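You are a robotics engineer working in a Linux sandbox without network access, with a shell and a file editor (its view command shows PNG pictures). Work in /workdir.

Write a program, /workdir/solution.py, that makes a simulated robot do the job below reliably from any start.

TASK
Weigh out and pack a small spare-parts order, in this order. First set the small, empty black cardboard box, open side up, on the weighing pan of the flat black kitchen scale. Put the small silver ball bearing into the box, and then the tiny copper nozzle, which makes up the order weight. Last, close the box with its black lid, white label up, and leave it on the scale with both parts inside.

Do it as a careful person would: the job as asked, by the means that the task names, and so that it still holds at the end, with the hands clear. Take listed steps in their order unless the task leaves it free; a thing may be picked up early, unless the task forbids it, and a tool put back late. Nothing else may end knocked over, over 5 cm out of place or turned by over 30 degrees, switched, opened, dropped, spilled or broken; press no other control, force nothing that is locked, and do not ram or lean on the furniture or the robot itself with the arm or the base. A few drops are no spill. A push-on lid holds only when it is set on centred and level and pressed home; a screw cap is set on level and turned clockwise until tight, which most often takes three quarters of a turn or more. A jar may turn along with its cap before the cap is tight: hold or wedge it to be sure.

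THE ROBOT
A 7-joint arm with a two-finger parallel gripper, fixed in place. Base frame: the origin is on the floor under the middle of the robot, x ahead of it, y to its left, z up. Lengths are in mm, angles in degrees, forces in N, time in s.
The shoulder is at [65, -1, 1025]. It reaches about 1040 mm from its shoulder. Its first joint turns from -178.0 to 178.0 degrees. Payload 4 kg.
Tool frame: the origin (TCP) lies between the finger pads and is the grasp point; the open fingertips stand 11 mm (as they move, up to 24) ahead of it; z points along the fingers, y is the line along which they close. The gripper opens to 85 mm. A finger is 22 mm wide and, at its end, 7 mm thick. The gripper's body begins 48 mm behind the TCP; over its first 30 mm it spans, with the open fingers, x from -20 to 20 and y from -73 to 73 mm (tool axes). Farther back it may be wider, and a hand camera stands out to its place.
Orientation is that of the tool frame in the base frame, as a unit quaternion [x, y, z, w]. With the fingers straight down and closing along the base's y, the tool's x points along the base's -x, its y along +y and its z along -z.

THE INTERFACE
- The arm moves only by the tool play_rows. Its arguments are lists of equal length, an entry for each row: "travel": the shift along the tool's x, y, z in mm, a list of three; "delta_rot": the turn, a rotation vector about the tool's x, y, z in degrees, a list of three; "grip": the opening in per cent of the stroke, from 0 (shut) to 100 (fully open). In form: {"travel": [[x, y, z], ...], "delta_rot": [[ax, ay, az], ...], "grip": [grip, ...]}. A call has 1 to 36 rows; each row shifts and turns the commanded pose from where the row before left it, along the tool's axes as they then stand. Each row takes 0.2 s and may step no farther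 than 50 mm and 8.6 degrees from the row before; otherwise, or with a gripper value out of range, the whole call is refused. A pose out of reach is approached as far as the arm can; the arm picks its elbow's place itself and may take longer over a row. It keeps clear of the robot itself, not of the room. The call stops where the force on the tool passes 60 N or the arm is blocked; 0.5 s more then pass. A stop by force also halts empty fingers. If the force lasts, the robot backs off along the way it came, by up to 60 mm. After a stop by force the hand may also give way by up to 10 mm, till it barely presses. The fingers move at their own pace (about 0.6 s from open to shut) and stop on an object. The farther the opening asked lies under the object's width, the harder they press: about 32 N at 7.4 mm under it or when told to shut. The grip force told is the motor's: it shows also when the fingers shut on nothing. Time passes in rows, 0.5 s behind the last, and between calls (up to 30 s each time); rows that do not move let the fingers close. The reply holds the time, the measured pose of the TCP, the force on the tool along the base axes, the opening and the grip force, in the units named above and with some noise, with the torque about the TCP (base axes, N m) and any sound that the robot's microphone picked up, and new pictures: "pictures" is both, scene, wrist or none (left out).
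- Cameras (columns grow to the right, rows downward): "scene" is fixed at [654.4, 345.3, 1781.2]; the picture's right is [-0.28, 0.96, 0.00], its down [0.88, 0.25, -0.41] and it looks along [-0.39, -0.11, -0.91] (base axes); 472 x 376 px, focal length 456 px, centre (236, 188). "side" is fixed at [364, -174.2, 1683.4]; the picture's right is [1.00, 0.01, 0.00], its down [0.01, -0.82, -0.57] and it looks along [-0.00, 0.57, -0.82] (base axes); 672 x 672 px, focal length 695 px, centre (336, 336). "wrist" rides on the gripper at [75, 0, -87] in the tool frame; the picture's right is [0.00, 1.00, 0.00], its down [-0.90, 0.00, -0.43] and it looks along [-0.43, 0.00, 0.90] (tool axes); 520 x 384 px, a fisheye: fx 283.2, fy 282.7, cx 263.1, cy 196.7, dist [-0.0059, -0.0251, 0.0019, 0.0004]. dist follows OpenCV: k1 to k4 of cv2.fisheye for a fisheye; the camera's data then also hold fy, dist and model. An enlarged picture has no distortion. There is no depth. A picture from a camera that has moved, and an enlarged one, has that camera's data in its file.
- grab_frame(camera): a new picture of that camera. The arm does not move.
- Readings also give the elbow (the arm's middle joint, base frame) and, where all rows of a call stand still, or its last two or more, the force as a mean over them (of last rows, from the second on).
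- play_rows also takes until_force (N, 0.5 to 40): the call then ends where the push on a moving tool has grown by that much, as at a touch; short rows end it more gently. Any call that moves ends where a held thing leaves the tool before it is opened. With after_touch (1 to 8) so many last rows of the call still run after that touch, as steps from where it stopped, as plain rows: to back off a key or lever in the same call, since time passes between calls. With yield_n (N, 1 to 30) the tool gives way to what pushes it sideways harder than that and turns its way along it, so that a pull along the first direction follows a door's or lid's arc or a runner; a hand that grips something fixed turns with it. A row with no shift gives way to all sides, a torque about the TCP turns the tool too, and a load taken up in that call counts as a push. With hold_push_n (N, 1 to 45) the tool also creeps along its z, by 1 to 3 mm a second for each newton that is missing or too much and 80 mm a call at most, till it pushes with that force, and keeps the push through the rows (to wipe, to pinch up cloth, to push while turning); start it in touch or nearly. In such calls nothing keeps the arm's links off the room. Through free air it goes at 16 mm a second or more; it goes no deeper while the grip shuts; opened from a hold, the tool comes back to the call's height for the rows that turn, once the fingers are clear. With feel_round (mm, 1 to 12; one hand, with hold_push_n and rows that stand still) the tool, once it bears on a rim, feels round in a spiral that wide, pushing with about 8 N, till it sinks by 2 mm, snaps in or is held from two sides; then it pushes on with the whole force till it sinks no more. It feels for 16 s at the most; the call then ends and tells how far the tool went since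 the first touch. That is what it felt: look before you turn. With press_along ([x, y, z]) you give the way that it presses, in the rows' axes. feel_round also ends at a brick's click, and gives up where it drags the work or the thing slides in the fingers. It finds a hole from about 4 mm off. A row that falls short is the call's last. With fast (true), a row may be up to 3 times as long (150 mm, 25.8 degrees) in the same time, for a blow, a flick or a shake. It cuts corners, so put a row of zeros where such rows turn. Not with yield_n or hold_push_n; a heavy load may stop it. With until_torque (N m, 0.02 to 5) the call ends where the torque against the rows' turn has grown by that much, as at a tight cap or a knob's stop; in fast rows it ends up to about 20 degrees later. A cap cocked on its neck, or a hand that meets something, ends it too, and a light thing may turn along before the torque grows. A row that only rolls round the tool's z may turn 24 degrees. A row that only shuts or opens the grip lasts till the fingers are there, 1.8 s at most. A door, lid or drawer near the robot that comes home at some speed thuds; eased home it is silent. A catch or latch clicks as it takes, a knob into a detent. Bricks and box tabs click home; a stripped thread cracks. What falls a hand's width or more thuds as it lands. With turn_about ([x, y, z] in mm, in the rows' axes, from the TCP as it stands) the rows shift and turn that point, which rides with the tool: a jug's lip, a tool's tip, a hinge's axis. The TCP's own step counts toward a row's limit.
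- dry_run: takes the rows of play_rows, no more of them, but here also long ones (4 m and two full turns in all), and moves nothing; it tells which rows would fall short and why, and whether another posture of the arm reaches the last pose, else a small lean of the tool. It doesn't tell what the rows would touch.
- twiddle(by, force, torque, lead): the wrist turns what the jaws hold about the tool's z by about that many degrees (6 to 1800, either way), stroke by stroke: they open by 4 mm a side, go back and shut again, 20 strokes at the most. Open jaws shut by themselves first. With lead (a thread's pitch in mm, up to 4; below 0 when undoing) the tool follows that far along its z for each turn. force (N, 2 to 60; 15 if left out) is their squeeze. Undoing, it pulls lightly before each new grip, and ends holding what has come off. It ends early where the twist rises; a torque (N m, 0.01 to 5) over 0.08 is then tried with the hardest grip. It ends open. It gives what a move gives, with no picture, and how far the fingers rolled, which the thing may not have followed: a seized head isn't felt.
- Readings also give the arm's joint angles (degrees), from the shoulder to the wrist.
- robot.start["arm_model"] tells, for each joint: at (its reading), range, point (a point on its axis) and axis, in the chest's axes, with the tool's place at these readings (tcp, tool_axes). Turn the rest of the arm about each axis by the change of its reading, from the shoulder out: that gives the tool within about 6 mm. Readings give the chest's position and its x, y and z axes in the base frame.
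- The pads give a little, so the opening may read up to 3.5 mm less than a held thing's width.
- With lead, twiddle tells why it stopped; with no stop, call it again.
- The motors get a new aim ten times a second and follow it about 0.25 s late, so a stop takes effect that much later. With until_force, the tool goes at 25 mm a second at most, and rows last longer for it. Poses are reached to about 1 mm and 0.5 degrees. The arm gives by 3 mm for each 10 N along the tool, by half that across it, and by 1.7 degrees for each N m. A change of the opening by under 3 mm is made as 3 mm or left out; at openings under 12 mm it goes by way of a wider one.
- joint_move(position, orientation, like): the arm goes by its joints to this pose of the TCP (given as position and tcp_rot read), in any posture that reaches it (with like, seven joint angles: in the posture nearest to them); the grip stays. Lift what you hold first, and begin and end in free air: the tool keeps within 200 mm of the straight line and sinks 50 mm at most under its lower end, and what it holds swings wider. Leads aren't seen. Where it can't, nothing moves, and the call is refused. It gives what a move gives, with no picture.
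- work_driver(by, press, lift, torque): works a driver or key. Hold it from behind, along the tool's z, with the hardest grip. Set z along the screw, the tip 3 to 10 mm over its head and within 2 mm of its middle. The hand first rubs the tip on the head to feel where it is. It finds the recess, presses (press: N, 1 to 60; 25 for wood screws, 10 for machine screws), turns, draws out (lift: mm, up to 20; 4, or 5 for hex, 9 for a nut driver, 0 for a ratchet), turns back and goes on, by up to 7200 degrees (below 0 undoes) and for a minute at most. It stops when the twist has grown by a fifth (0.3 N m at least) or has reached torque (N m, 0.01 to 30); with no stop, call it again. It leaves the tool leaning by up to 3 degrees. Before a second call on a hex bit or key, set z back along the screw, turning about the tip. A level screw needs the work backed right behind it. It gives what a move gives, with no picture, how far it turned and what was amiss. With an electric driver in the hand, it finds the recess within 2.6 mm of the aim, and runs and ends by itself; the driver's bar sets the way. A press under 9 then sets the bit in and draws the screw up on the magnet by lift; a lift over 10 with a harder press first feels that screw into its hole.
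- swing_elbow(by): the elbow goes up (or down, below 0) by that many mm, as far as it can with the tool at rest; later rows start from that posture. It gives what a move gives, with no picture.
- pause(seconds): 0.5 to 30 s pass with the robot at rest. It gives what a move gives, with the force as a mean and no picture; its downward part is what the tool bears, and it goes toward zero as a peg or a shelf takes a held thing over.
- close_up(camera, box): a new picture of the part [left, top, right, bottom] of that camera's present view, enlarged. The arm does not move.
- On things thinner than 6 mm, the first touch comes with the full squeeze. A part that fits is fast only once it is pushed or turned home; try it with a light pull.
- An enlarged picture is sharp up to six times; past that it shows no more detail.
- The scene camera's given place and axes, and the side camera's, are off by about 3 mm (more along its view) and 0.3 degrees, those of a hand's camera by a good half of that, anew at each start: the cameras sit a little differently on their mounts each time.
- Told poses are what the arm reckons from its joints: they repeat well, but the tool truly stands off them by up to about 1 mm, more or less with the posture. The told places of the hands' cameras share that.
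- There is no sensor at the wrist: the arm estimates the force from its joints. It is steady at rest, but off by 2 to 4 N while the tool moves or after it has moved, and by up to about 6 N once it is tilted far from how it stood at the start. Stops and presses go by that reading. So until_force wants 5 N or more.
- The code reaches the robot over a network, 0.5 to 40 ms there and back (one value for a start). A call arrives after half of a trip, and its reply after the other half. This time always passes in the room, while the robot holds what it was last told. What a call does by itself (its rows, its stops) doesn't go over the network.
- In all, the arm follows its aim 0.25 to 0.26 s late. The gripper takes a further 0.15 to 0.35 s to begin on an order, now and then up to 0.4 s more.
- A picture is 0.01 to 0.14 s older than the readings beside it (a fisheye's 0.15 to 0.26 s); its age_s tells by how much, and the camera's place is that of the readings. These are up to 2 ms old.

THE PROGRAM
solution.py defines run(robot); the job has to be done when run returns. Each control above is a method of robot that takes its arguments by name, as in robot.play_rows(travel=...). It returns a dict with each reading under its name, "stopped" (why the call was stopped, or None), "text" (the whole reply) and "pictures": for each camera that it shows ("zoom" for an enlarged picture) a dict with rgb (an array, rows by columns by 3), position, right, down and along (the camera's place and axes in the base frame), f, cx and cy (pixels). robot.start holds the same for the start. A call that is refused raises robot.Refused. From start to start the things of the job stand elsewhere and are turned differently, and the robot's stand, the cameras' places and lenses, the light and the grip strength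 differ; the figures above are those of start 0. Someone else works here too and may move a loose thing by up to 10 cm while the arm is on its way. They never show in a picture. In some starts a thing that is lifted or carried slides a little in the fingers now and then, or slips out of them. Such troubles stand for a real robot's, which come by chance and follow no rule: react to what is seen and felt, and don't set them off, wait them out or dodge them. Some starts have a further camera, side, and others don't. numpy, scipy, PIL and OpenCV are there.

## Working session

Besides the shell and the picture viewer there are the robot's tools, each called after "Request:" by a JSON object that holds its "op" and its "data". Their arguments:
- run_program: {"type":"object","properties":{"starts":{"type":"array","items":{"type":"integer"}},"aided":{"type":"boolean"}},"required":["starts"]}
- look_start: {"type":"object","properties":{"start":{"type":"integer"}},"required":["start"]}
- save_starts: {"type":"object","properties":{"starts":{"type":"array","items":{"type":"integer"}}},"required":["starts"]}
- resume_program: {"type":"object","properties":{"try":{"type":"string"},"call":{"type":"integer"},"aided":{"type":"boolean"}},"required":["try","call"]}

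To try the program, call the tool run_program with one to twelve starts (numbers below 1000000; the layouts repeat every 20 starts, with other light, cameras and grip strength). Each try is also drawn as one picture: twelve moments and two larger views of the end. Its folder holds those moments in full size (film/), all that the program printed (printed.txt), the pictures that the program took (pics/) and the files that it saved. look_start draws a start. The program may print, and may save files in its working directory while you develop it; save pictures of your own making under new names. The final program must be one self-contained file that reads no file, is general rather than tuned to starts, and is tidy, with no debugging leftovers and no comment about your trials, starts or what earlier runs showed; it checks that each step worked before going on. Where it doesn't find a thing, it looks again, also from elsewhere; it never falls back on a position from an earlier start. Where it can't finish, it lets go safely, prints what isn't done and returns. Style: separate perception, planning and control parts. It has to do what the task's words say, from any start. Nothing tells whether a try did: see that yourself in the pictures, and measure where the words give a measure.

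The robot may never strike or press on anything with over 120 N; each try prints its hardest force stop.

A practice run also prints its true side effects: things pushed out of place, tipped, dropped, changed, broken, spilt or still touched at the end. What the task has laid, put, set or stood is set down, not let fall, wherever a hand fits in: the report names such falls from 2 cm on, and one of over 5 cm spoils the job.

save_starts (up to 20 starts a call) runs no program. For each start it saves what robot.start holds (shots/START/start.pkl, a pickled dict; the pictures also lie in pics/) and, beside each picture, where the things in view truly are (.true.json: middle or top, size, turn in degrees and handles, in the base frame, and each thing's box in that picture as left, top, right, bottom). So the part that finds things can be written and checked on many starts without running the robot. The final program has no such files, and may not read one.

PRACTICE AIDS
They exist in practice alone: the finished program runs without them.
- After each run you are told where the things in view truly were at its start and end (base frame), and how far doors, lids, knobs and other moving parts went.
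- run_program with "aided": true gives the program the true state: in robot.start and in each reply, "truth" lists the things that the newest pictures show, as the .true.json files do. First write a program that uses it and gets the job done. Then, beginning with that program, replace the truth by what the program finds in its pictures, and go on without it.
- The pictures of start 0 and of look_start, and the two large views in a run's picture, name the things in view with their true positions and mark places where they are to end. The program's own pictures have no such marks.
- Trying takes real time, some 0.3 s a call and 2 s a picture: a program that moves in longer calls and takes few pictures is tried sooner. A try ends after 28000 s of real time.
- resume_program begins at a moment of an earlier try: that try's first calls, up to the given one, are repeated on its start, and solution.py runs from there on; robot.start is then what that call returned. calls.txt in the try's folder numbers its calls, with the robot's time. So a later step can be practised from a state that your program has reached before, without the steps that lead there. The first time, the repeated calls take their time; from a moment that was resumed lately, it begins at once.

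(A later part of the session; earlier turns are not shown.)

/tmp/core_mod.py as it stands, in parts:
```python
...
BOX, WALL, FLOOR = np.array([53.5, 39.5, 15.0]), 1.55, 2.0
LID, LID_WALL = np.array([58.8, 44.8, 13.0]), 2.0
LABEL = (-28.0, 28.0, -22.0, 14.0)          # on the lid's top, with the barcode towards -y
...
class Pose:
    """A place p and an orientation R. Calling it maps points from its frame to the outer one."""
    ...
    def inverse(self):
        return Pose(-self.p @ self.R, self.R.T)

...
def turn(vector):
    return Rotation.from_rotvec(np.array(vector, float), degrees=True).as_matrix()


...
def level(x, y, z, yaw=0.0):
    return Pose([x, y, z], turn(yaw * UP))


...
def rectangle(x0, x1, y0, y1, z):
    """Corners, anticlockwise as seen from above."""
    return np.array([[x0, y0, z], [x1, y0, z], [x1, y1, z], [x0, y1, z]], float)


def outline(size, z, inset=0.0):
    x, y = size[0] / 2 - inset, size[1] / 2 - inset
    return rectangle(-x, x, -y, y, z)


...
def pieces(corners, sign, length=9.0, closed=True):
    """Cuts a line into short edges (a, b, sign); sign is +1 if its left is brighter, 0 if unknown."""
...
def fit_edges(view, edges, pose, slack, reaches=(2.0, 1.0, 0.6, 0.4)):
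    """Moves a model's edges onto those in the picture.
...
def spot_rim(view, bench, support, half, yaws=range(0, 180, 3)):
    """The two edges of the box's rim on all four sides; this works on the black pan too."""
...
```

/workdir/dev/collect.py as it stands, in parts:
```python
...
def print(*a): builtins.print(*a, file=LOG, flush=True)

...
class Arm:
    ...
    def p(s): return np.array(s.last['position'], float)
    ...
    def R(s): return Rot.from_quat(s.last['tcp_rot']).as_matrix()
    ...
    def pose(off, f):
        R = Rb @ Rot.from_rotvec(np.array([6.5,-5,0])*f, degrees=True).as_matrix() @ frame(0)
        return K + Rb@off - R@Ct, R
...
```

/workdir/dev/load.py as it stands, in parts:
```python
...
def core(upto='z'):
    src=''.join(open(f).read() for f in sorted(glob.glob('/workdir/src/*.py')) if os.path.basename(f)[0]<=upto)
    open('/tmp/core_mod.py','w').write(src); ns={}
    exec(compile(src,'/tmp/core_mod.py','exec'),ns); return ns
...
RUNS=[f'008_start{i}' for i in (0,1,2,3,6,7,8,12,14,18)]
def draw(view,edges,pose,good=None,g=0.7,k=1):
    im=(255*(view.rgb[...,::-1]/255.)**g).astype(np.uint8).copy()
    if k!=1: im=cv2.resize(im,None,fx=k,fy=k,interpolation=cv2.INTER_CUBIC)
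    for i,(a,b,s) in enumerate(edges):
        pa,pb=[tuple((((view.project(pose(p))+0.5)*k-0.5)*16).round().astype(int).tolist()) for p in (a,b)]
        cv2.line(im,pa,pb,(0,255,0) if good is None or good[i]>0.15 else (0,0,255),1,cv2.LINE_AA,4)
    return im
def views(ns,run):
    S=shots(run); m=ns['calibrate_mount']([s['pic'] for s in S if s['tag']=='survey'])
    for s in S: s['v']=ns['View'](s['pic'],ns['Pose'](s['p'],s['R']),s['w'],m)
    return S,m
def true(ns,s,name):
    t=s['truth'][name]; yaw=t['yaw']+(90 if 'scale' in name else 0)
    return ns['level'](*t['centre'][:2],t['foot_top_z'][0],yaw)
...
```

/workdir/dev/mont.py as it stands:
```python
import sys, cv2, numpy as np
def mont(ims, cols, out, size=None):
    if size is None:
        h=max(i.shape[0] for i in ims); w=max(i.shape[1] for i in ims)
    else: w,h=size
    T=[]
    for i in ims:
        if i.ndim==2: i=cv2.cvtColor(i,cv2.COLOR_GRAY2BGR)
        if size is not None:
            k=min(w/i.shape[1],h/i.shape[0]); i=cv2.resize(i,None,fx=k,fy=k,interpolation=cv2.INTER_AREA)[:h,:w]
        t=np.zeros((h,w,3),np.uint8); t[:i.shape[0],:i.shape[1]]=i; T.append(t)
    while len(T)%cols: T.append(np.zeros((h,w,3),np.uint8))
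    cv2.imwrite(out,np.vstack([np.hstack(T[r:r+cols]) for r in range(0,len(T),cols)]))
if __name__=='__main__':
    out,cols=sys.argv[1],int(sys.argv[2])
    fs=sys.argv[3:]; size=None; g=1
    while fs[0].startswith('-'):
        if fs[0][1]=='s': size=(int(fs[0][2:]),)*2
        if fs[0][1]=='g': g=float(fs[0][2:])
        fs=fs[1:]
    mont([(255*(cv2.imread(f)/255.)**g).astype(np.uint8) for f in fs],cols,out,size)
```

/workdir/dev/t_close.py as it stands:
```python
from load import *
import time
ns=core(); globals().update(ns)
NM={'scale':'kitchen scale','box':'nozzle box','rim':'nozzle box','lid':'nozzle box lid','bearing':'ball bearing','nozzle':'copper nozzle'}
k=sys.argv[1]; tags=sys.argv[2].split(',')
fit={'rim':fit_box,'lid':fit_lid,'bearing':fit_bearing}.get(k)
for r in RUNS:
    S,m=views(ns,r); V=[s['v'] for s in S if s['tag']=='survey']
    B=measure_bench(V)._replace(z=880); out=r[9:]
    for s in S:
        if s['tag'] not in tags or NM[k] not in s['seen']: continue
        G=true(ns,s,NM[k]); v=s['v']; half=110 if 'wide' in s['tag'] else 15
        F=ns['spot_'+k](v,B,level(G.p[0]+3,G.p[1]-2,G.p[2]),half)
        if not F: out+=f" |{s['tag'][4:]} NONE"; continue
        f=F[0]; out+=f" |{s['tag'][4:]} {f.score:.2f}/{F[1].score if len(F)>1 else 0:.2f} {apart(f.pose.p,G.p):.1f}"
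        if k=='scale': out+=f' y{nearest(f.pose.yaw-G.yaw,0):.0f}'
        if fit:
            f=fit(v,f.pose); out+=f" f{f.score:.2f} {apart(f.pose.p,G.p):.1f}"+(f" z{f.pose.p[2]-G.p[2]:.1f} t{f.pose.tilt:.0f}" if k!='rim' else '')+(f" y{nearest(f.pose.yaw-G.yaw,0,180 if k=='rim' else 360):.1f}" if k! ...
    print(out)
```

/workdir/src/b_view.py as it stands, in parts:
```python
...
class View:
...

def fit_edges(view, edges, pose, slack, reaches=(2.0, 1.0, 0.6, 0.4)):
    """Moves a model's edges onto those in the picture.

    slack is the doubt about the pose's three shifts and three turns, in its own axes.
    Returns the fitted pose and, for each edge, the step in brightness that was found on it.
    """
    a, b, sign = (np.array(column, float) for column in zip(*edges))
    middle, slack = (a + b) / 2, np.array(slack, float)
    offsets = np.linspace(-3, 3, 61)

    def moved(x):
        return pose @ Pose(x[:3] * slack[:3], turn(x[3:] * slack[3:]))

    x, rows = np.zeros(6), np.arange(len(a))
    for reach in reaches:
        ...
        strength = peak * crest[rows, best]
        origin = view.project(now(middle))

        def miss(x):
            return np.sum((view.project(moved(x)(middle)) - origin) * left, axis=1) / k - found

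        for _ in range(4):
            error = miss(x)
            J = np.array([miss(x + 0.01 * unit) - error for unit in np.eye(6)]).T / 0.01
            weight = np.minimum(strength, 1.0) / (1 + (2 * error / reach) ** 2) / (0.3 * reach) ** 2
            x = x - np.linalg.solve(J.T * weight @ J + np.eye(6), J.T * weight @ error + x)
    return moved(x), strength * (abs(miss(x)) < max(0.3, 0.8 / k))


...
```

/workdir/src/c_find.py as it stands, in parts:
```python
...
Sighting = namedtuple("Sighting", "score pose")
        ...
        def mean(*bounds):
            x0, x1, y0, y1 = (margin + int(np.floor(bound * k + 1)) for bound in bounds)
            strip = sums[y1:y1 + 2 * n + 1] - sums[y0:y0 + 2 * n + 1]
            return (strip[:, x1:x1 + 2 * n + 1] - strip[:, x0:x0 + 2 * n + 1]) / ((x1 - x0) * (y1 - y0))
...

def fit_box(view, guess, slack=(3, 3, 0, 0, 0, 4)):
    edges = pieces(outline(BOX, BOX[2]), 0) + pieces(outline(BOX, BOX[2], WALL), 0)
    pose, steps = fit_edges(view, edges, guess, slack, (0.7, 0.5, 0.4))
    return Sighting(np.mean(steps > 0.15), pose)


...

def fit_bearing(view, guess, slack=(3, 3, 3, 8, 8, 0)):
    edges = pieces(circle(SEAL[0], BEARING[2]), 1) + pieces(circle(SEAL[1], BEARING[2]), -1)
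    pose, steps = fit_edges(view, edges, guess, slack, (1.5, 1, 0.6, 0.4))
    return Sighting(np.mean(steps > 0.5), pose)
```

```bash
cd /workdir && python3 dev/t_close.py lid lid_wide,lid_look,lid_held,lid_done;  python3 dev/t_close.py bearing brg_wide,brg_pre,brg_carried,pan_both; python3 dev/t_close.py nozzle noz_wide,noz_look,noz_pre,noz_held,noz_carried,pan_both,pan_wide; python3 dev/t_close.py scale pan_wide
```

```text
0 |wide 0.77/0.50 0.7 f1.00 1.6 z3.6 t2 y0.4 |look 0.83/0.38 0.7 f1.00 0.6 z0.5 t0 y0.3 |held 0.78/0.41 1.0 f1.00 1.2 z-1.0 t1 y0.2 |done 0.84/0.32 0.8 f1.00 0.5 z0.1 t0 y0.3
1 |wide 0.90/0.74 0.2 f1.00 0.8 z0.1 t0 y-0.4 |look 0.94/0.37 0.2 f1.00 0.3 z-0.2 t0 y-0.6 |held 0.86/0.49 1.7 f1.00 1.8 z-2.3 t2 y0.1 |done 0.79/0.38 1.8 f1.00 0.7 z-0.3 t0 y0.5
2 |wide 0.80/0.42 0.7 f1.00 1.1 z0.5 t1 y-0.1 |look 0.83/0.39 0.7 f1.00 0.7 z-0.3 t0 y0.0 |held 0.88/0.35 0.7 f1.00 1.7 z-2.7 t2 y-0.1 |done 0.80/0.39 0.6 f1.00 1.0 z-1.2 t0 y-0.2
3 |wide 0.77/0.37 0.2 f1.00 1.0 z1.6 t1 y0.3 |look 0.80/0.41 0.2 f1.00 0.6 z-1.3 t0 y0.3 |held 0.88/0.36 0.2 f1.00 1.8 z-2.5 t2 y-0.3 |done 0.79/0.34 1.2 f1.00 1.1 z-0.9 t0 y0.0
6 |wide 0.81/0.52 1.7 f1.00 1.5 z0.8 t1 y-0.1 |look 0.80/0.28 0.7 f1.00 0.7 z-0.1 t0 y-0.3 |held 0.77/0.27 1.0 f1.00 0.9 z-0.5 t0 y-0.5 |done 0.48/0.32 24.2 f0.00 26.8 z-1.5 t1 y20.7
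7 |wide 0.90/0.66 2.5 f1.00 2.3 z-0.8 t1 y0.1 |look 0.86/0.15 1.0 f1.00 1.3 z-0.4 t0 y-0.0 |held 0.82/0.33 1.4 f1.00 1.6 z-2.4 t2 y-0.1 |done 0.78/0.40 1.8 f1.00 1.1 z-1.5 t0 y0.3
8 |wide 0.84/0.63 0.4 f1.00 0.7 z-0.1 t0 y0.3 |look 0.79/0.20 2.0 f1.00 1.0 z-0.4 t0 y0.2 |held 0.75/0.04 2.0 f1.00 2.0 z-3.2 t2 y0.2 |done 0.86/0.34 0.8 f1.00 0.4 z-0.8 t2 y-0.5
12 |wide 0.89/0.37 0.6 f1.00 0.5 z-0.9 t0 y0.4 |look 0.83/0.45 0.6 f1.00 0.4 z-0.8 t0 y0.5 |held 0.74/0.38 0.6 f1.00 3.2 z-4.4 t3 y0.6 |done 0.84/0.60 1.2 f1.00 2.5 z5.2 t19 y-0.1
14 |wide 0.85/0.37 1.6 f1.00 1.7 z-0.1 t0 y-0.2 |look 0.85/0.27 0.3 f1.00 1.2 z-0.7 t0 y-0.2 |held 0.81/0.23 0.8 f1.00 2.7 z-3.1 t2 y-0.1 |done 0.85/0.34 0.8 f1.00 0.7 z-0.7 t0 y0.2
18 |wide 0.89/0.52 0.8 f1.00 1.1 z1.8 t1 y-0.2 |look 0.85/0.28 0.8 f1.00 0.8 z-0.5 t0 y-0.3 |held 0.84/0.38 0.9 f1.00 1.9 z-2.0 t1 y-0.3
0 |wide 0.92/0.27 0.5 f1.00 0.5 z-3.3 t1 |pre 0.96/0.26 0.5 f1.00 0.7 z0.4 t0 |carried 0.92/0.27 0.7 f1.00 1.2 z1.0 t1 |both 0.95/0.25 1.0 f1.00 1.1 z0.1 t0
1 |wide 0.97/0.33 1.1 f1.00 1.2 z0.1 t0 |pre 0.95/0.31 1.0 f1.00 0.9 z0.3 t0 |carried 0.93/0.45 0.7 f1.00 0.2 z0.5 t0 |both 0.94/0.28 0.5 f1.00 0.3 z0.4 t0
2 |wide 0.96/0.26 1.0 f1.00 0.8 z0.5 t0 |pre 0.96/0.26 0.7 f1.00 0.5 z-0.0 t0 |carried 0.94/0.40 1.1 f1.00 0.9 z0.5 t1 |both 0.93/0.24 0.7 f1.00 0.8 z0.4 t0
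3 |wide 0.93/0.31 1.6 f1.00 1.9 z-0.9 t1 |pre 0.97/0.30 0.7 f1.00 0.7 z0.1 t0 |carried 0.91/0.31 0.7 f1.00 0.9 z0.2 t0 |both 0.96/0.28 0.5 f1.00 0.4 z-0.0 t0
6 |wide 0.95/0.27 1.6 f1.00 1.4 z0.8 t1 |pre 0.93/0.28 1.5 f1.00 1.4 z0.1 t0 |carried 0.95/0.40 0.5 f1.00 0.7 z0.7 t1 |both 0.94/0.26 0.7 f1.00 0.6 z0.9 t0
7 |wide 0.96/0.24 0.5 f1.00 0.6 z-0.4 t0 |pre 0.96/0.27 0.0 f1.00 0.4 z-0.6 t0 |carried 0.92/0.40 0.5 f1.00 0.0 z0.6 t1 |both 0.94/0.30 1.1 f1.00 1.3 z-0.3 t0
8 |wide 0.94/0.26 1.0 f1.00 0.9 z0.5 t0 |pre 0.96/0.44 0.5 f1.00 1.1 z0.6 t0 |carried 0.93/0.48 1.0 f1.00 1.3 z0.9 t0 |both 0.92/0.30 1.1 f1.00 1.3 z0.8 t0
12 |wide 0.90/0.27 1.4 f1.00 1.8 z0.7 t0 |pre 0.00/0.00 20.8 f0.00 20.5 z-0.1 t1 |carried 0.00/0.00 20.8 f0.00 20.8 z-0.0 t0 |both 0.00/0.00 20.8 f0.00 21.0 z0.0 t3
14 |wide 0.96/0.27 1.0 f1.00 1.0 z-0.5 t0 |wide 0.95/0.27 1.1 f1.00 1.0 z-0.7 t0 |wide 0.94/0.26 0.7 f1.00 0.9 z-0.9 t0 |pre 0.95/0.31 1.1 f1.00 0.8 z0.3 t0 |carried 0.94/0.48 0.5 f1.00 0.8 z0.4 t0 |both 0.95/0.32 1.8 f1.00 1.8 z-0.4 t0
18 |wide 0.92/0.28 0.0 f1.00 2.9 z-4.2 t1 |pre 0.95/0.27 1.0 f1.00 0.4 z-1.0 t0 |carried 0.00/0.00 20.8 f0.00 19.1 z-0.3 t2 |both 0.00/0.00 20.8 f0.00 20.8 z-0.0 t0
0 |wide 0.91/0.00 1.4 |look 1.00/0.00 1.9 |pre 1.00/0.00 1.7 |held 1.00/0.00 1.0 |carried 1.00/0.00 1.1 |both 1.00/0.00 1.1 |wide 1.00/0.00 1.7
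1 |wide 1.00/0.00 0.2 |look 1.00/0.00 0.6 |pre 1.00/0.00 1.1 |held 1.00/0.00 1.0 |carried 1.00/0.00 0.7 |both 1.00/0.00 0.3 |wide 1.00/0.00 0.6
2 |wide 1.00/0.00 0.4 |look 1.00/0.00 0.5 |pre 1.00/0.00 1.0 |held 1.00/0.00 1.4 |carried 1.00/0.00 1.4 |both 1.00/0.00 1.1 |wide 1.00/0.00 0.6
3 |wide 1.00/0.00 0.0 |look 1.00/0.00 1.1 |pre 1.00/0.00 0.9 |held 1.00/0.00 1.1 |carried NONE |both NONE |wide 1.00/0.00 0.4
6 |wide 1.00/0.00 0.3 |look 1.00/0.00 1.0 |pre 1.00/0.00 0.3 |held 1.00/0.00 0.2 |carried 1.00/0.00 0.5 |both 1.00/0.00 0.6 |wide 1.00/0.00 1.3
7 |wide 1.00/0.00 0.5 |look 1.00/0.00 0.8 |pre 1.00/0.00 0.9 |held 1.00/0.00 0.3 |carried NONE |both NONE |wide NONE
8 |wide 1.00/0.00 1.5 |look 1.00/0.00 0.8 |pre 1.00/0.00 0.5 |held 1.00/0.00 1.0 |carried 1.00/0.00 0.8 |both 1.00/0.00 1.2 |wide 1.00/0.00 0.8
12 |wide 0.97/0.00 0.2 |look 1.00/0.00 0.6 |pre 1.00/0.00 1.2 |held 1.00/0.00 0.8 |carried 1.00/0.00 1.3 |both 1.00/0.00 1.3 |wide 1.00/0.00 1.4
14 |wide 1.00/0.00 1.3 |look 1.00/0.00 1.0 |pre 1.00/0.00 0.1 |held 1.00/0.00 0.7 |carried 1.00/0.00 1.4 |both 1.00/0.00 1.4 |wide 1.00/0.00 1.6
18 |wide 1.00/0.00 1.1 |look 1.00/0.00 0.8 |pre 1.00/0.00 0.9 |held 1.00/0.00 0.3 |carried 1.00/0.00 0.1 |both NONE |wide 1.00/0.00 1.0
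0 |wide 0.89/0.25 1.3 y0
1 |wide 0.94/0.37 2.1 y0
2 |wide 0.97/0.25 1.6 y0
3 |wide 0.91/0.25 2.1 y0
6 |wide 0.36/0.26 55.4 y60
7 |wide 0.94/0.25 2.1 y0
8 |wide 0.91/0.25 2.1 y0
12 |wide 0.87/0.42 4.4 y0
14 |wide 0.89/0.26 1.8 y-2
18 |wide 0.42/0.33 13.7 y-180
```

```bash
cd /workdir && cat > dev/t_v.py <<'E'
from load import *
ns=core(); globals().update(ns)
ims=[]
E=pieces(outline(BOX, BOX[2]), 0) + pieces(outline(BOX, BOX[2], WALL), 0)
for r,tag in ((2,'pan_empty'),(14,'pan_empty'),(7,'pan_empty_brg'),(18,'pan_both_lid'),(12,'lid_held'),(14,'lid_held'),(3,'pan_both'),(7,'pan_both')):
    S,m=views(ns,f'008_start{r}'); s=[s for s in S if s['tag']==tag][0]; v=s['v']
    if 'lid_h' in tag:
        G=true(ns,s,'nozzle box lid'); E2=pieces(rectangle(*LABEL,13),1); P,g=fit_edges(v,E2,G,[4,4,0,0,0,4],(3,2,1,.6)); ims.append(draw(v,E2,P,g)); print(s['w'],s['truth']['nozzle box lid'])
    else:
        G=true(ns,s,'nozzle box'); f=spot_rim(v,None,level(G.p[0]+3,G.p[1]-2,G.p[2]),15)[0]
        P,g=fit_edges(v,E,f.pose,(3,3,0,0,0,4),(.7,.5,.4)); ims.append(draw(v,E,P,g,g=.5)); print(r,tag,G.p,G.yaw,f.pose.p,f.pose.yaw,P.p,P.yaw,s['truth']['copper nozzle']['centre'])
mont(ims,4,'v/a.png',(500,500))
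E
python3 dev/t_v.py
```

```text
2 pan_empty [409. 437. 898.] 45.00000000000001 [408.82 436.77 898.  ] 45.00000000000001 [408.72 436.74 898.  ] 44.844215020710564 [245.0, 334.0, 886.0]
14 pan_empty [407. 507. 898.] 45.00000000000001 [407.17 505.71 898.  ] 45.00000000000001 [407.33 505.64 898.  ] 45.12597002344863 [496.0, 275.0, 886.0]
7 pan_empty_brg [445. 545. 898.] -135.0 [443.76 545.12 898.  ] 45.00000000000001 [443.66 545.3  898.  ] 44.88246046292354 [624.0, 335.0, 886.0]
18 pan_both_lid [521. 626. 880.] -66.0 [530.25 617.12 880.  ] 6.000000000000001 [530.1  617.22 880.  ] 6.4265068016301505 [491.0, 558.0, 883.0]
43.2 {'name': 'nozzle box lid', 'centre': [532.0, 224.0, 928.0], 'size': [59.0, 45.0, 13.0], 'yaw': 46.0, 'tilt': 0, 'foot_top_z': [921.0, 934.0]}
44.0 {'name': 'nozzle box lid', 'centre': [642.0, 43.0, 927.0], 'size': [59.0, 45.0, 13.0], 'yaw': -68.0, 'tilt': 0, 'foot_top_z': [921.0, 933.0]}
3 pan_both [445. 541. 898.] -135.0 [445.53 540.06 898.  ] 45.00000000000001 [445.74 540.   898.  ] 45.09302647680051 [558.0, 501.0, 886.0]
7 pan_both [444. 544. 898.] -135.0 [443.11 543.77 898.  ] 45.00000000000001 [443.2  543.84 898.  ] 45.492384510556604 [625.0, 334.0, 886.0]
```

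View /workdir/v/a.png

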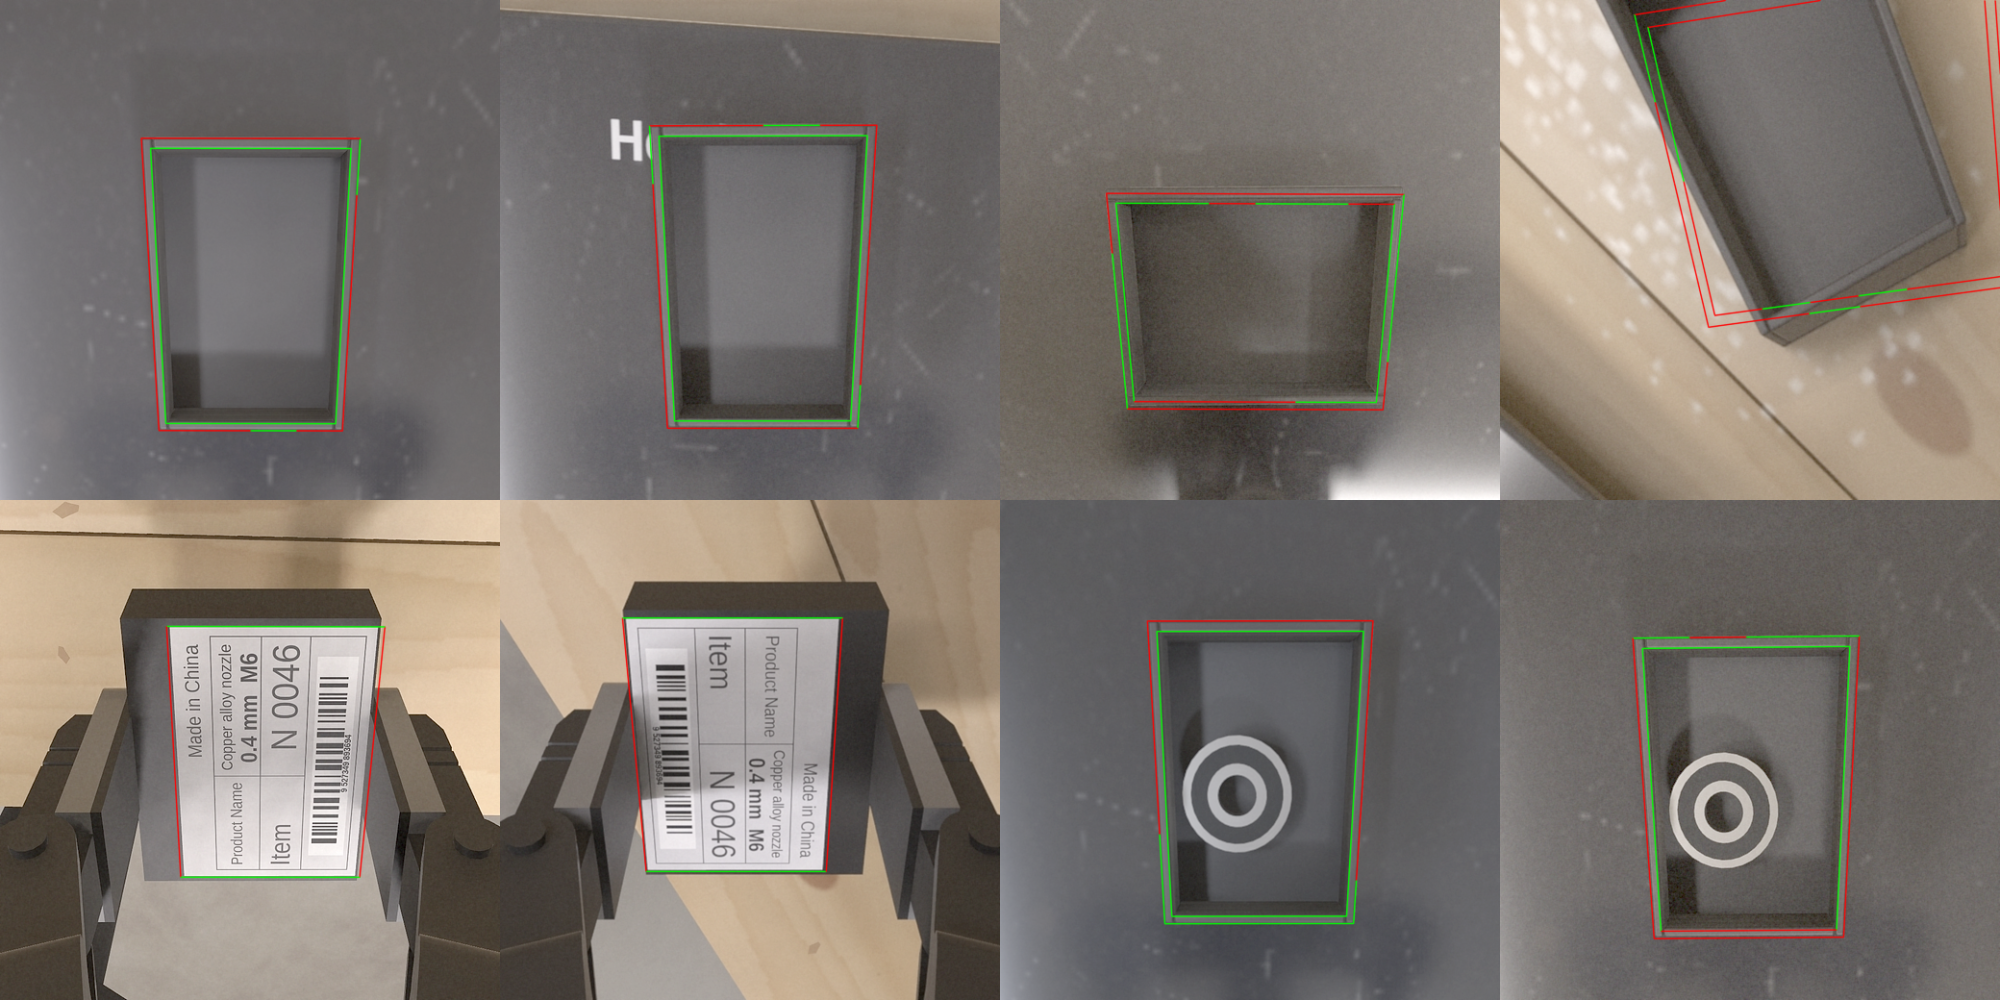

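```bash
cd /workdir; grep -n -i "left the\|held thing" runs/008_start6/log.txt | cut -c1-220 | head -4; grep -h "END" runs/008_start8/log.txt runs/008_start1/log.txt | cut -c1-220; grep -h -B3 "REL lid_held\|REL box_held\|REL noz_held" runs/008_start{0,8,12}/log.txt | grep -o " w [0-9.]* [0-9.]*\|REL [a-z_]*" | tr '\n' ' '; echo; python3 - <<'E'
import pickle,json,glob,numpy as np
rows=[]
for i in range(20):
    st=pickle.load(open(f'shots/{i}/start.pkl','rb')); P=np.array(st['arm_model']['point']); t=np.array(st['arm_model']['tcp'])
    T={}
    for f in glob.glob(f'shots/{i}/pics/*.true.json')+glob.glob(f'shots/{i}/*.true.json'):
        d=json.load(open(f)); d=d if isinstance(d,list) else d.get('things',d)
        for x in d: T[x['name']]=x
    def dist(n,o):
        if n not in T or o not in T: return 999
        q=np.array(T[n]['centre'][:2])-T[o]['centre'][:2]; a=np.radians(T[o]['yaw']); q=np.abs([q@[np.cos(a),np.sin(a)],q@[-np.sin(a),np.cos(a)]])
        return np.hypot(*q)-75 if 'dish' in o else np.hypot(*np.maximum(q-np.array(T[o]['size'][:2])/2,0))
    N=['nozzle box','ball bearing','copper nozzle','nozzle box lid']
    rows.append([[dist(n,o) for n in N] for o in('spares case','steel parts dish','kitchen scale')])
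    if i<3 or st['chest position'][2]!=1024.8: print(st['chest position'],P[0],np.linalg.norm(P[3]-P[1]).round(1),np.linalg.norm(P[5]-P[3]).round(1),np.linalg.norm(t-P[5]).round(1))
print(np.min(rows,0).round())
E
```

```text
27:  NOTE stopped in row 7: the held thing left the tool; the commanded pose is now the measured one [33.5, 39.7, -18.6, 72.5, 12.6, 70.1, -17.5]
28:go [409.  508.  933.2] -> [460.3, 379.5, 932.8] 34.9 w 34.8 0.0 F [-0.2, 0.6, 0.5] stopped in row 7: the held thing left th t 31.6
88:  NOTE stopped in row 1: the held thing left the tool; the commanded pose is now the measured one [31.8, 36.5, -19.6, 82.5, 11.9, 62.5, -12.2]
89:go [434.8 360.2 908.9] -> [433.4, 363.0, 915.0] 41.1 w 38.7 0.7 F [-3.3, -0.8, 3.9] stopped in row 1: the held thing left th t 110.1
   END [('zle box', [372.0, 473.0, 905.0], 0), ('bearing', [366.0, 474.0, 903.0], 0), (' nozzle', [386.0, 481.0, 906.0], 0), ('box lid', [372.0, 473.0, 908.0], 0)]
   END [('zle box', [444.0, 475.0, 905.0], 0), ('bearing', [438.0, 476.0, 903.0], 0), (' nozzle', [458.0, 483.0, 906.0], 0), ('box lid', [444.0, 475.0, 908.0], 0)]
 w 39.5 15.0  w 39.5 15.0 REL box_held  w 7.2 30.5  w 7.2 30.7 REL noz_held  w 44.1 17.5  w 44.1 18.0 REL lid_held  w 39.0 20.4  w 39.0 20.2 REL box_held  w 6.7 33.6  w 6.7 33.1 REL noz_held  w 43.5 19.7  w 43.5 19.3 REL lid_held  w 39.1 21.4  w 39.1 21.4 REL box_held  w 6.9 38.8  w 6.9 39.7 REL noz_held  w 43.2 25.3  w 43.2 25.0 REL lid_held 
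[0.0, -0.0, 1024.8] [  60.     0.  -128.4] 420.8 314.4 309.5
[-0.1, -0.1, 1024.8] [  60.     0.  -128.4] 420.9 314.4 309.5
[-0.1, -0.2, 1024.9] [  60.     0.  -128.4] 420.8 314.4 309.5
[-0.1, -0.0, 1024.9] [  60.     0.  -128.4] 420.8 314.4 309.5
[-0.0, -0.1, 1024.7] [  60.     0.  -128.4] 420.7 314.4 309.5
[-0.1, 0.0, 1024.9] [  60.     0.  -128.4] 420.8 314.5 309.5
[0.0, 0.0, 1024.7] [  60.     0.  -128.4] 420.8 314.4 309.5
[-0.1, -0.0, 1025.0] [  60.     0.  -128.4] 420.8 314.4 309.5
[0.0, 0.0, 1024.6] [  60.     0.  -128.4] 420.8 314.4 309.5
[0.0, -0.1, 1024.9] [  60.     0.  -128.4] 420.7 314.4 309.5
[0.0, 0.3, 1024.9] [  60.     0.  -128.4] 420.8 314.5 309.5
[0.1, -0.2, 1024.6] [  60.     0.  -128.4] 420.8 314.4 309.5
[0.0, -0.0, 1024.9] [  60.     0.  -128.4] 420.7 314.4 309.5
[-0.1, -0.1, 1024.7] [  60.     0.  -128.4] 420.8 314.5 309.5
[[267. 194. 184.  55.]
 [325. 159. 236. 263.]
 [ 44.  52.  26.  41.]]
```

```bash
cd /workdir && python3 - <<'E'
s=open('src/b_view.py').read()
s=s.replace('''def fit_edges(view, edges, pose, slack, reaches=(2.0, 1.0, 0.6, 0.4)):
    """Moves a model's edges onto those in the picture.

    slack is the doubt about the pose's three shifts and three turns, in its own axes.
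    Returns the fitted pose and, for each edge, the step in brightness that was found on it.
    """''','''def fit_edges(view, edges, pose, slack, reaches=(2.0, 1.0, 0.6, 0.4), squash=(0, 0, 0)):
    """Moves a model's edges onto those in the picture, searching ever less far from them.

    slack is the doubt about the pose's three shifts and three turns, in its own axes, and
    squash that about its size along them. Returns the fitted pose and, for each edge, the
    step in brightness that was found on it.
    """''')
s=s.replace('''    def moved(x):
        return pose @ Pose(x[:3] * slack[:3], turn(x[3:] * slack[3:]))

    x, rows = np.zeros(6), np.arange(len(a))''','''    def moved(x):
        return pose @ Pose(x[:3] * slack[:3], turn(x[3:6] * slack[3:]) * (1 + x[6] * np.array(squash)))

    x, rows = np.zeros(7), np.arange(len(a))''')
s=s.replace("for unit in np.eye(6)]","for unit in np.eye(7)]").replace("@ J + np.eye(6)","@ J + np.eye(7)")
s=s.replace("    return moved(x), strength * (abs(miss(x)) < max(0.3, 0.8 / k))","    return moved(np.append(x[:6], 0)), strength * (abs(miss(x)) < max(0.3, 0.8 / k))")
open('src/b_view.py','w').write(s)
s=open('src/c_find.py').read()
a=s.index('def fit_box'); b=s.index('def fit_bearing')
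s=s[:a]+'''def fit_box(view, guess):
    edges = pieces(outline(BOX, BOX[2]), 0) + pieces(outline(BOX, BOX[2], WALL), 0)
    fits = [fit_edges(view, edges, guess @ level(0, 0, 0, yaw), (2, 2, 1.5, 0, 0, 3), (1.0, 0.6, 0.4))
            for yaw in (-4, -2, 0, 2, 4)]
    return max((Sighting(np.tanh(steps / 0.15).mean(), pose) for pose, steps in fits), key=lambda s: s.score)


def fit_lid(view, guess, squash=(0, 0, 0)):
    edges = pieces(rectangle(*LABEL, LID[2]), 1)
    pose, steps = fit_edges(view, edges, guess, (4, 4, 4, 5, 5, 6), (4, 3, 2, 1, 0.6, 0.4), squash)
    return Sighting(np.mean(steps > 0.8), pose)


'''+s[b:]
s=s.replace('''def fit_bearing(view, guess, slack=(3, 3, 3, 8, 8, 0)):''','''def fit_bearing(view, guess):''').replace("fit_edges(view, edges, guess, slack, (1.5, 1, 0.6, 0.4))","fit_edges(view, edges, guess, (3, 3, 1.5, 8, 8, 0), (1.5, 1, 0.6, 0.4))")
open('src/c_find.py','w').write(s)
E
cat > dev/t_lid.py <<'E'
from load import *
ns=core(); globals().update(ns)
for r in RUNS:
    S,m=views(ns,r); out=r[9:]
    for s in S:
        if s['tag'] in('lid_pre','lid_held','lid_carried','lid_on') and 'nozzle box lid' in s['seen']:
            G=true(ns,s,'nozzle box lid'); v=s['v']
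            f=fit_lid(v,G@level(2,-1,2,2),(0,0.03,0) if s['tag']!='lid_pre' else (0,0,0)); D=v.tool.inverse()@f.pose
            out+=f" |{s['tag'][4:7]} {f.score:.1f} {D.p.round(1)} {(D.R[:2,2]*57).round(1)} e{f.pose.p[2]-G.p[2]:.1f}"
    print(out)
E
python3 dev/t_lid.py; python3 dev/t_close.py rim box_look,pan_empty,pan_empty_brg,pan_both_lid | sed 's/ [0-9.]*\/[0-9.]* [0-9.]* f/ f/g'
```

```text
0 |pre 1.0 [-0.  -0.7 24.3] [0.1 0.2] e0.1 |hel 1.0 [-0.3 -0.  24. ] [-0.1  0.7] e0.9 |car 1.0 [-0.3  0.1 29.4] [-0.2  0. ] e0.5 |on 1.0 [-0.3  0.  29.2] [-0.2  0.1] e0.2
1 |pre 1.0 [-0.4 -1.1 25.1] [-0.4  0.4] e-0.1 |hel 1.0 [-0.3 -0.  25.2] [-0.   0.4] e-0.3 |car 1.0 [-0.3 -0.  25.2] [-0.1  0.3] e-0.4 |on 1.0 [-0.1 -0.  24.9] [-0.2  0.4] e-0.1
2 |pre 1.0 [ 1.6  0.6 25.8] [-0.3 -0.1] e-0.9 |hel 1.0 [ 1.8  0.1 25.4] [-0.3 -0.2] e-0.4 |car 1.0 [ 1.8  0.1 25.5] [-0.3 -0.2] e-0.8 |on 1.0 [ 1.9  0.1 25.2] [-0.5 -0.1] e-1.0
3 |pre 1.0 [-0.9  0.9 24.9] [ 0.  -0.1] e-1.4 |hel 1.0 [-0.3  0.1 23.8] [-0.1 -0.8] e-0.4 |car 1.0 [-0.3  0.1 23.9] [-0.1 -0.7] e0.2 |on 1.0 [-0.1  0.1 23.5] [-0.3 -0.7] e-0.3
6 |pre 1.0 [-2.4 -0.2 29.5] [ 0.3 -0.5] e-0.6 |hel 1.0 [-0.1 -4.  64.1] [ 0.3 -1. ] e-0.2 |car 0.2 [ 43.9 -65.8  62.3] [2.5 0.2] e2.0 |on 0.2 [  16.1 -135.    75.8] [-2.5 -5.9] e2.4
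7 |pre 1.0 [-0.9 -0.6 25.2] [-0.   0.4] e-0.8 |hel 1.0 [-1.  -0.2 25. ] [0.  1.1] e-0.7 |car 1.0 [-1.  -0.2 24.9] [-0.1  1.1] e-0.1 |on 1.0 [-0.8 -0.2 24.5] [-0.3  1.1] e-0.5
8 |pre 1.0 [-0.1 -0.5 24. ] [-0.2  0. ] e0.2 |hel 1.0 [-0.7 -0.  24.5] [-0.2  0.6] e-0.7 |car 1.0 [-0.7 -0.  24.5] [-0.2  0.6] e-0.7 |on 1.0 [-0.6 -0.1 24.2] [-0.3  0.7] e-0.4
12 |pre 1.0 [-0.2 -1.1 24.4] [0.2 0.2] e-1.4 |hel 1.0 [-0.5  0.  24.3] [0.1 0.2] e-0.7 |car 0.9 [-0.5 -0.  24.2] [0.  0.1] e-1.1 |on 1.0 [-0.5 -0.  24.1] [0.8 0.4] e-0.8
14 |pre 1.0 [-1.  -1.  25.4] [0.1 0.1] e-0.4 |hel 1.0 [-1.1  0.1 25.7] [0.2 0.2] e-1.1 |car 1.0 [-1.2  0.  25.8] [0.3 0.2] e-0.8 |on 1.0 [-1.   0.  25.5] [0.1 0.2] e-0.2
18 |pre 1.0 [ 0.9  0.6 23.9] [-0.2 -0.3] e-1.0 |hel 1.0 [ 1.1  0.1 23.3] [-0.3 -0.6] e-0.1 |car 1.0 [ 1.3  0.1 23. ] [-0.5 -0.5] e0.6
0 |look f0.90 0.9 y-0.4 |empty f1.00 1.4 y-0.0 |empty_brg f0.79 0.3 y-0.0 |both_lid f0.85 1.7 y-0.2
1 |look f0.44 17.7 y-38.3 |look f0.38 8.2 y-51.9 |look f0.92 0.8 y-0.1 |empty f1.00 0.9 y-0.2 |empty_brg f0.95 1.2 y-0.1 |both_lid f1.00 0.7 y0.0
2 |look f0.92 1.1 y-0.3 |empty f1.00 0.4 y-0.1 |empty_brg f1.00 1.0 y-0.3 |both_lid f0.97 0.3 y-0.1
3 |look f0.90 0.4 y0.1 |empty f1.00 0.3 y0.0 |empty_brg f0.75 2.1 y0.0 |both_lid f1.00 1.1 y0.1
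6 |look f0.32 20.8 y41.9 |look f0.95 0.6 y-0.4 |empty f1.00 0.8 y0.3 |empty_brg f1.00 0.6 y0.3 |both_lid f1.00 0.3 y-0.1
7 |look f0.95 1.3 y-0.4 |empty f1.00 1.5 y0.5 |empty_brg f0.95 0.8 y0.6 |both_lid f0.97 0.5 y0.5
8 |look f0.90 0.6 y-1.0 |empty f1.00 1.2 y-0.0 |empty_brg f1.00 1.0 y0.0 |both_lid f1.00 0.6 y0.3
12 |look f0.88 1.3 y0.5 |empty f1.00 1.1 y0.1 |empty_brg f0.40 17.2 y-79.3 |both_lid f1.00 0.4 y0.4
14 |look f0.61 2.5 y-0.0 |empty f1.00 1.4 y0.2 |empty_brg f1.00 1.0 y0.1 |both_lid f0.97 1.8 y0.1
18 |look f0.90 2.3 y0.1 |empty f1.00 1.2 y0.1 |empty_brg f0.37 9.2 y-16.2 |both_lid f0.46 12.6 y73.9
```

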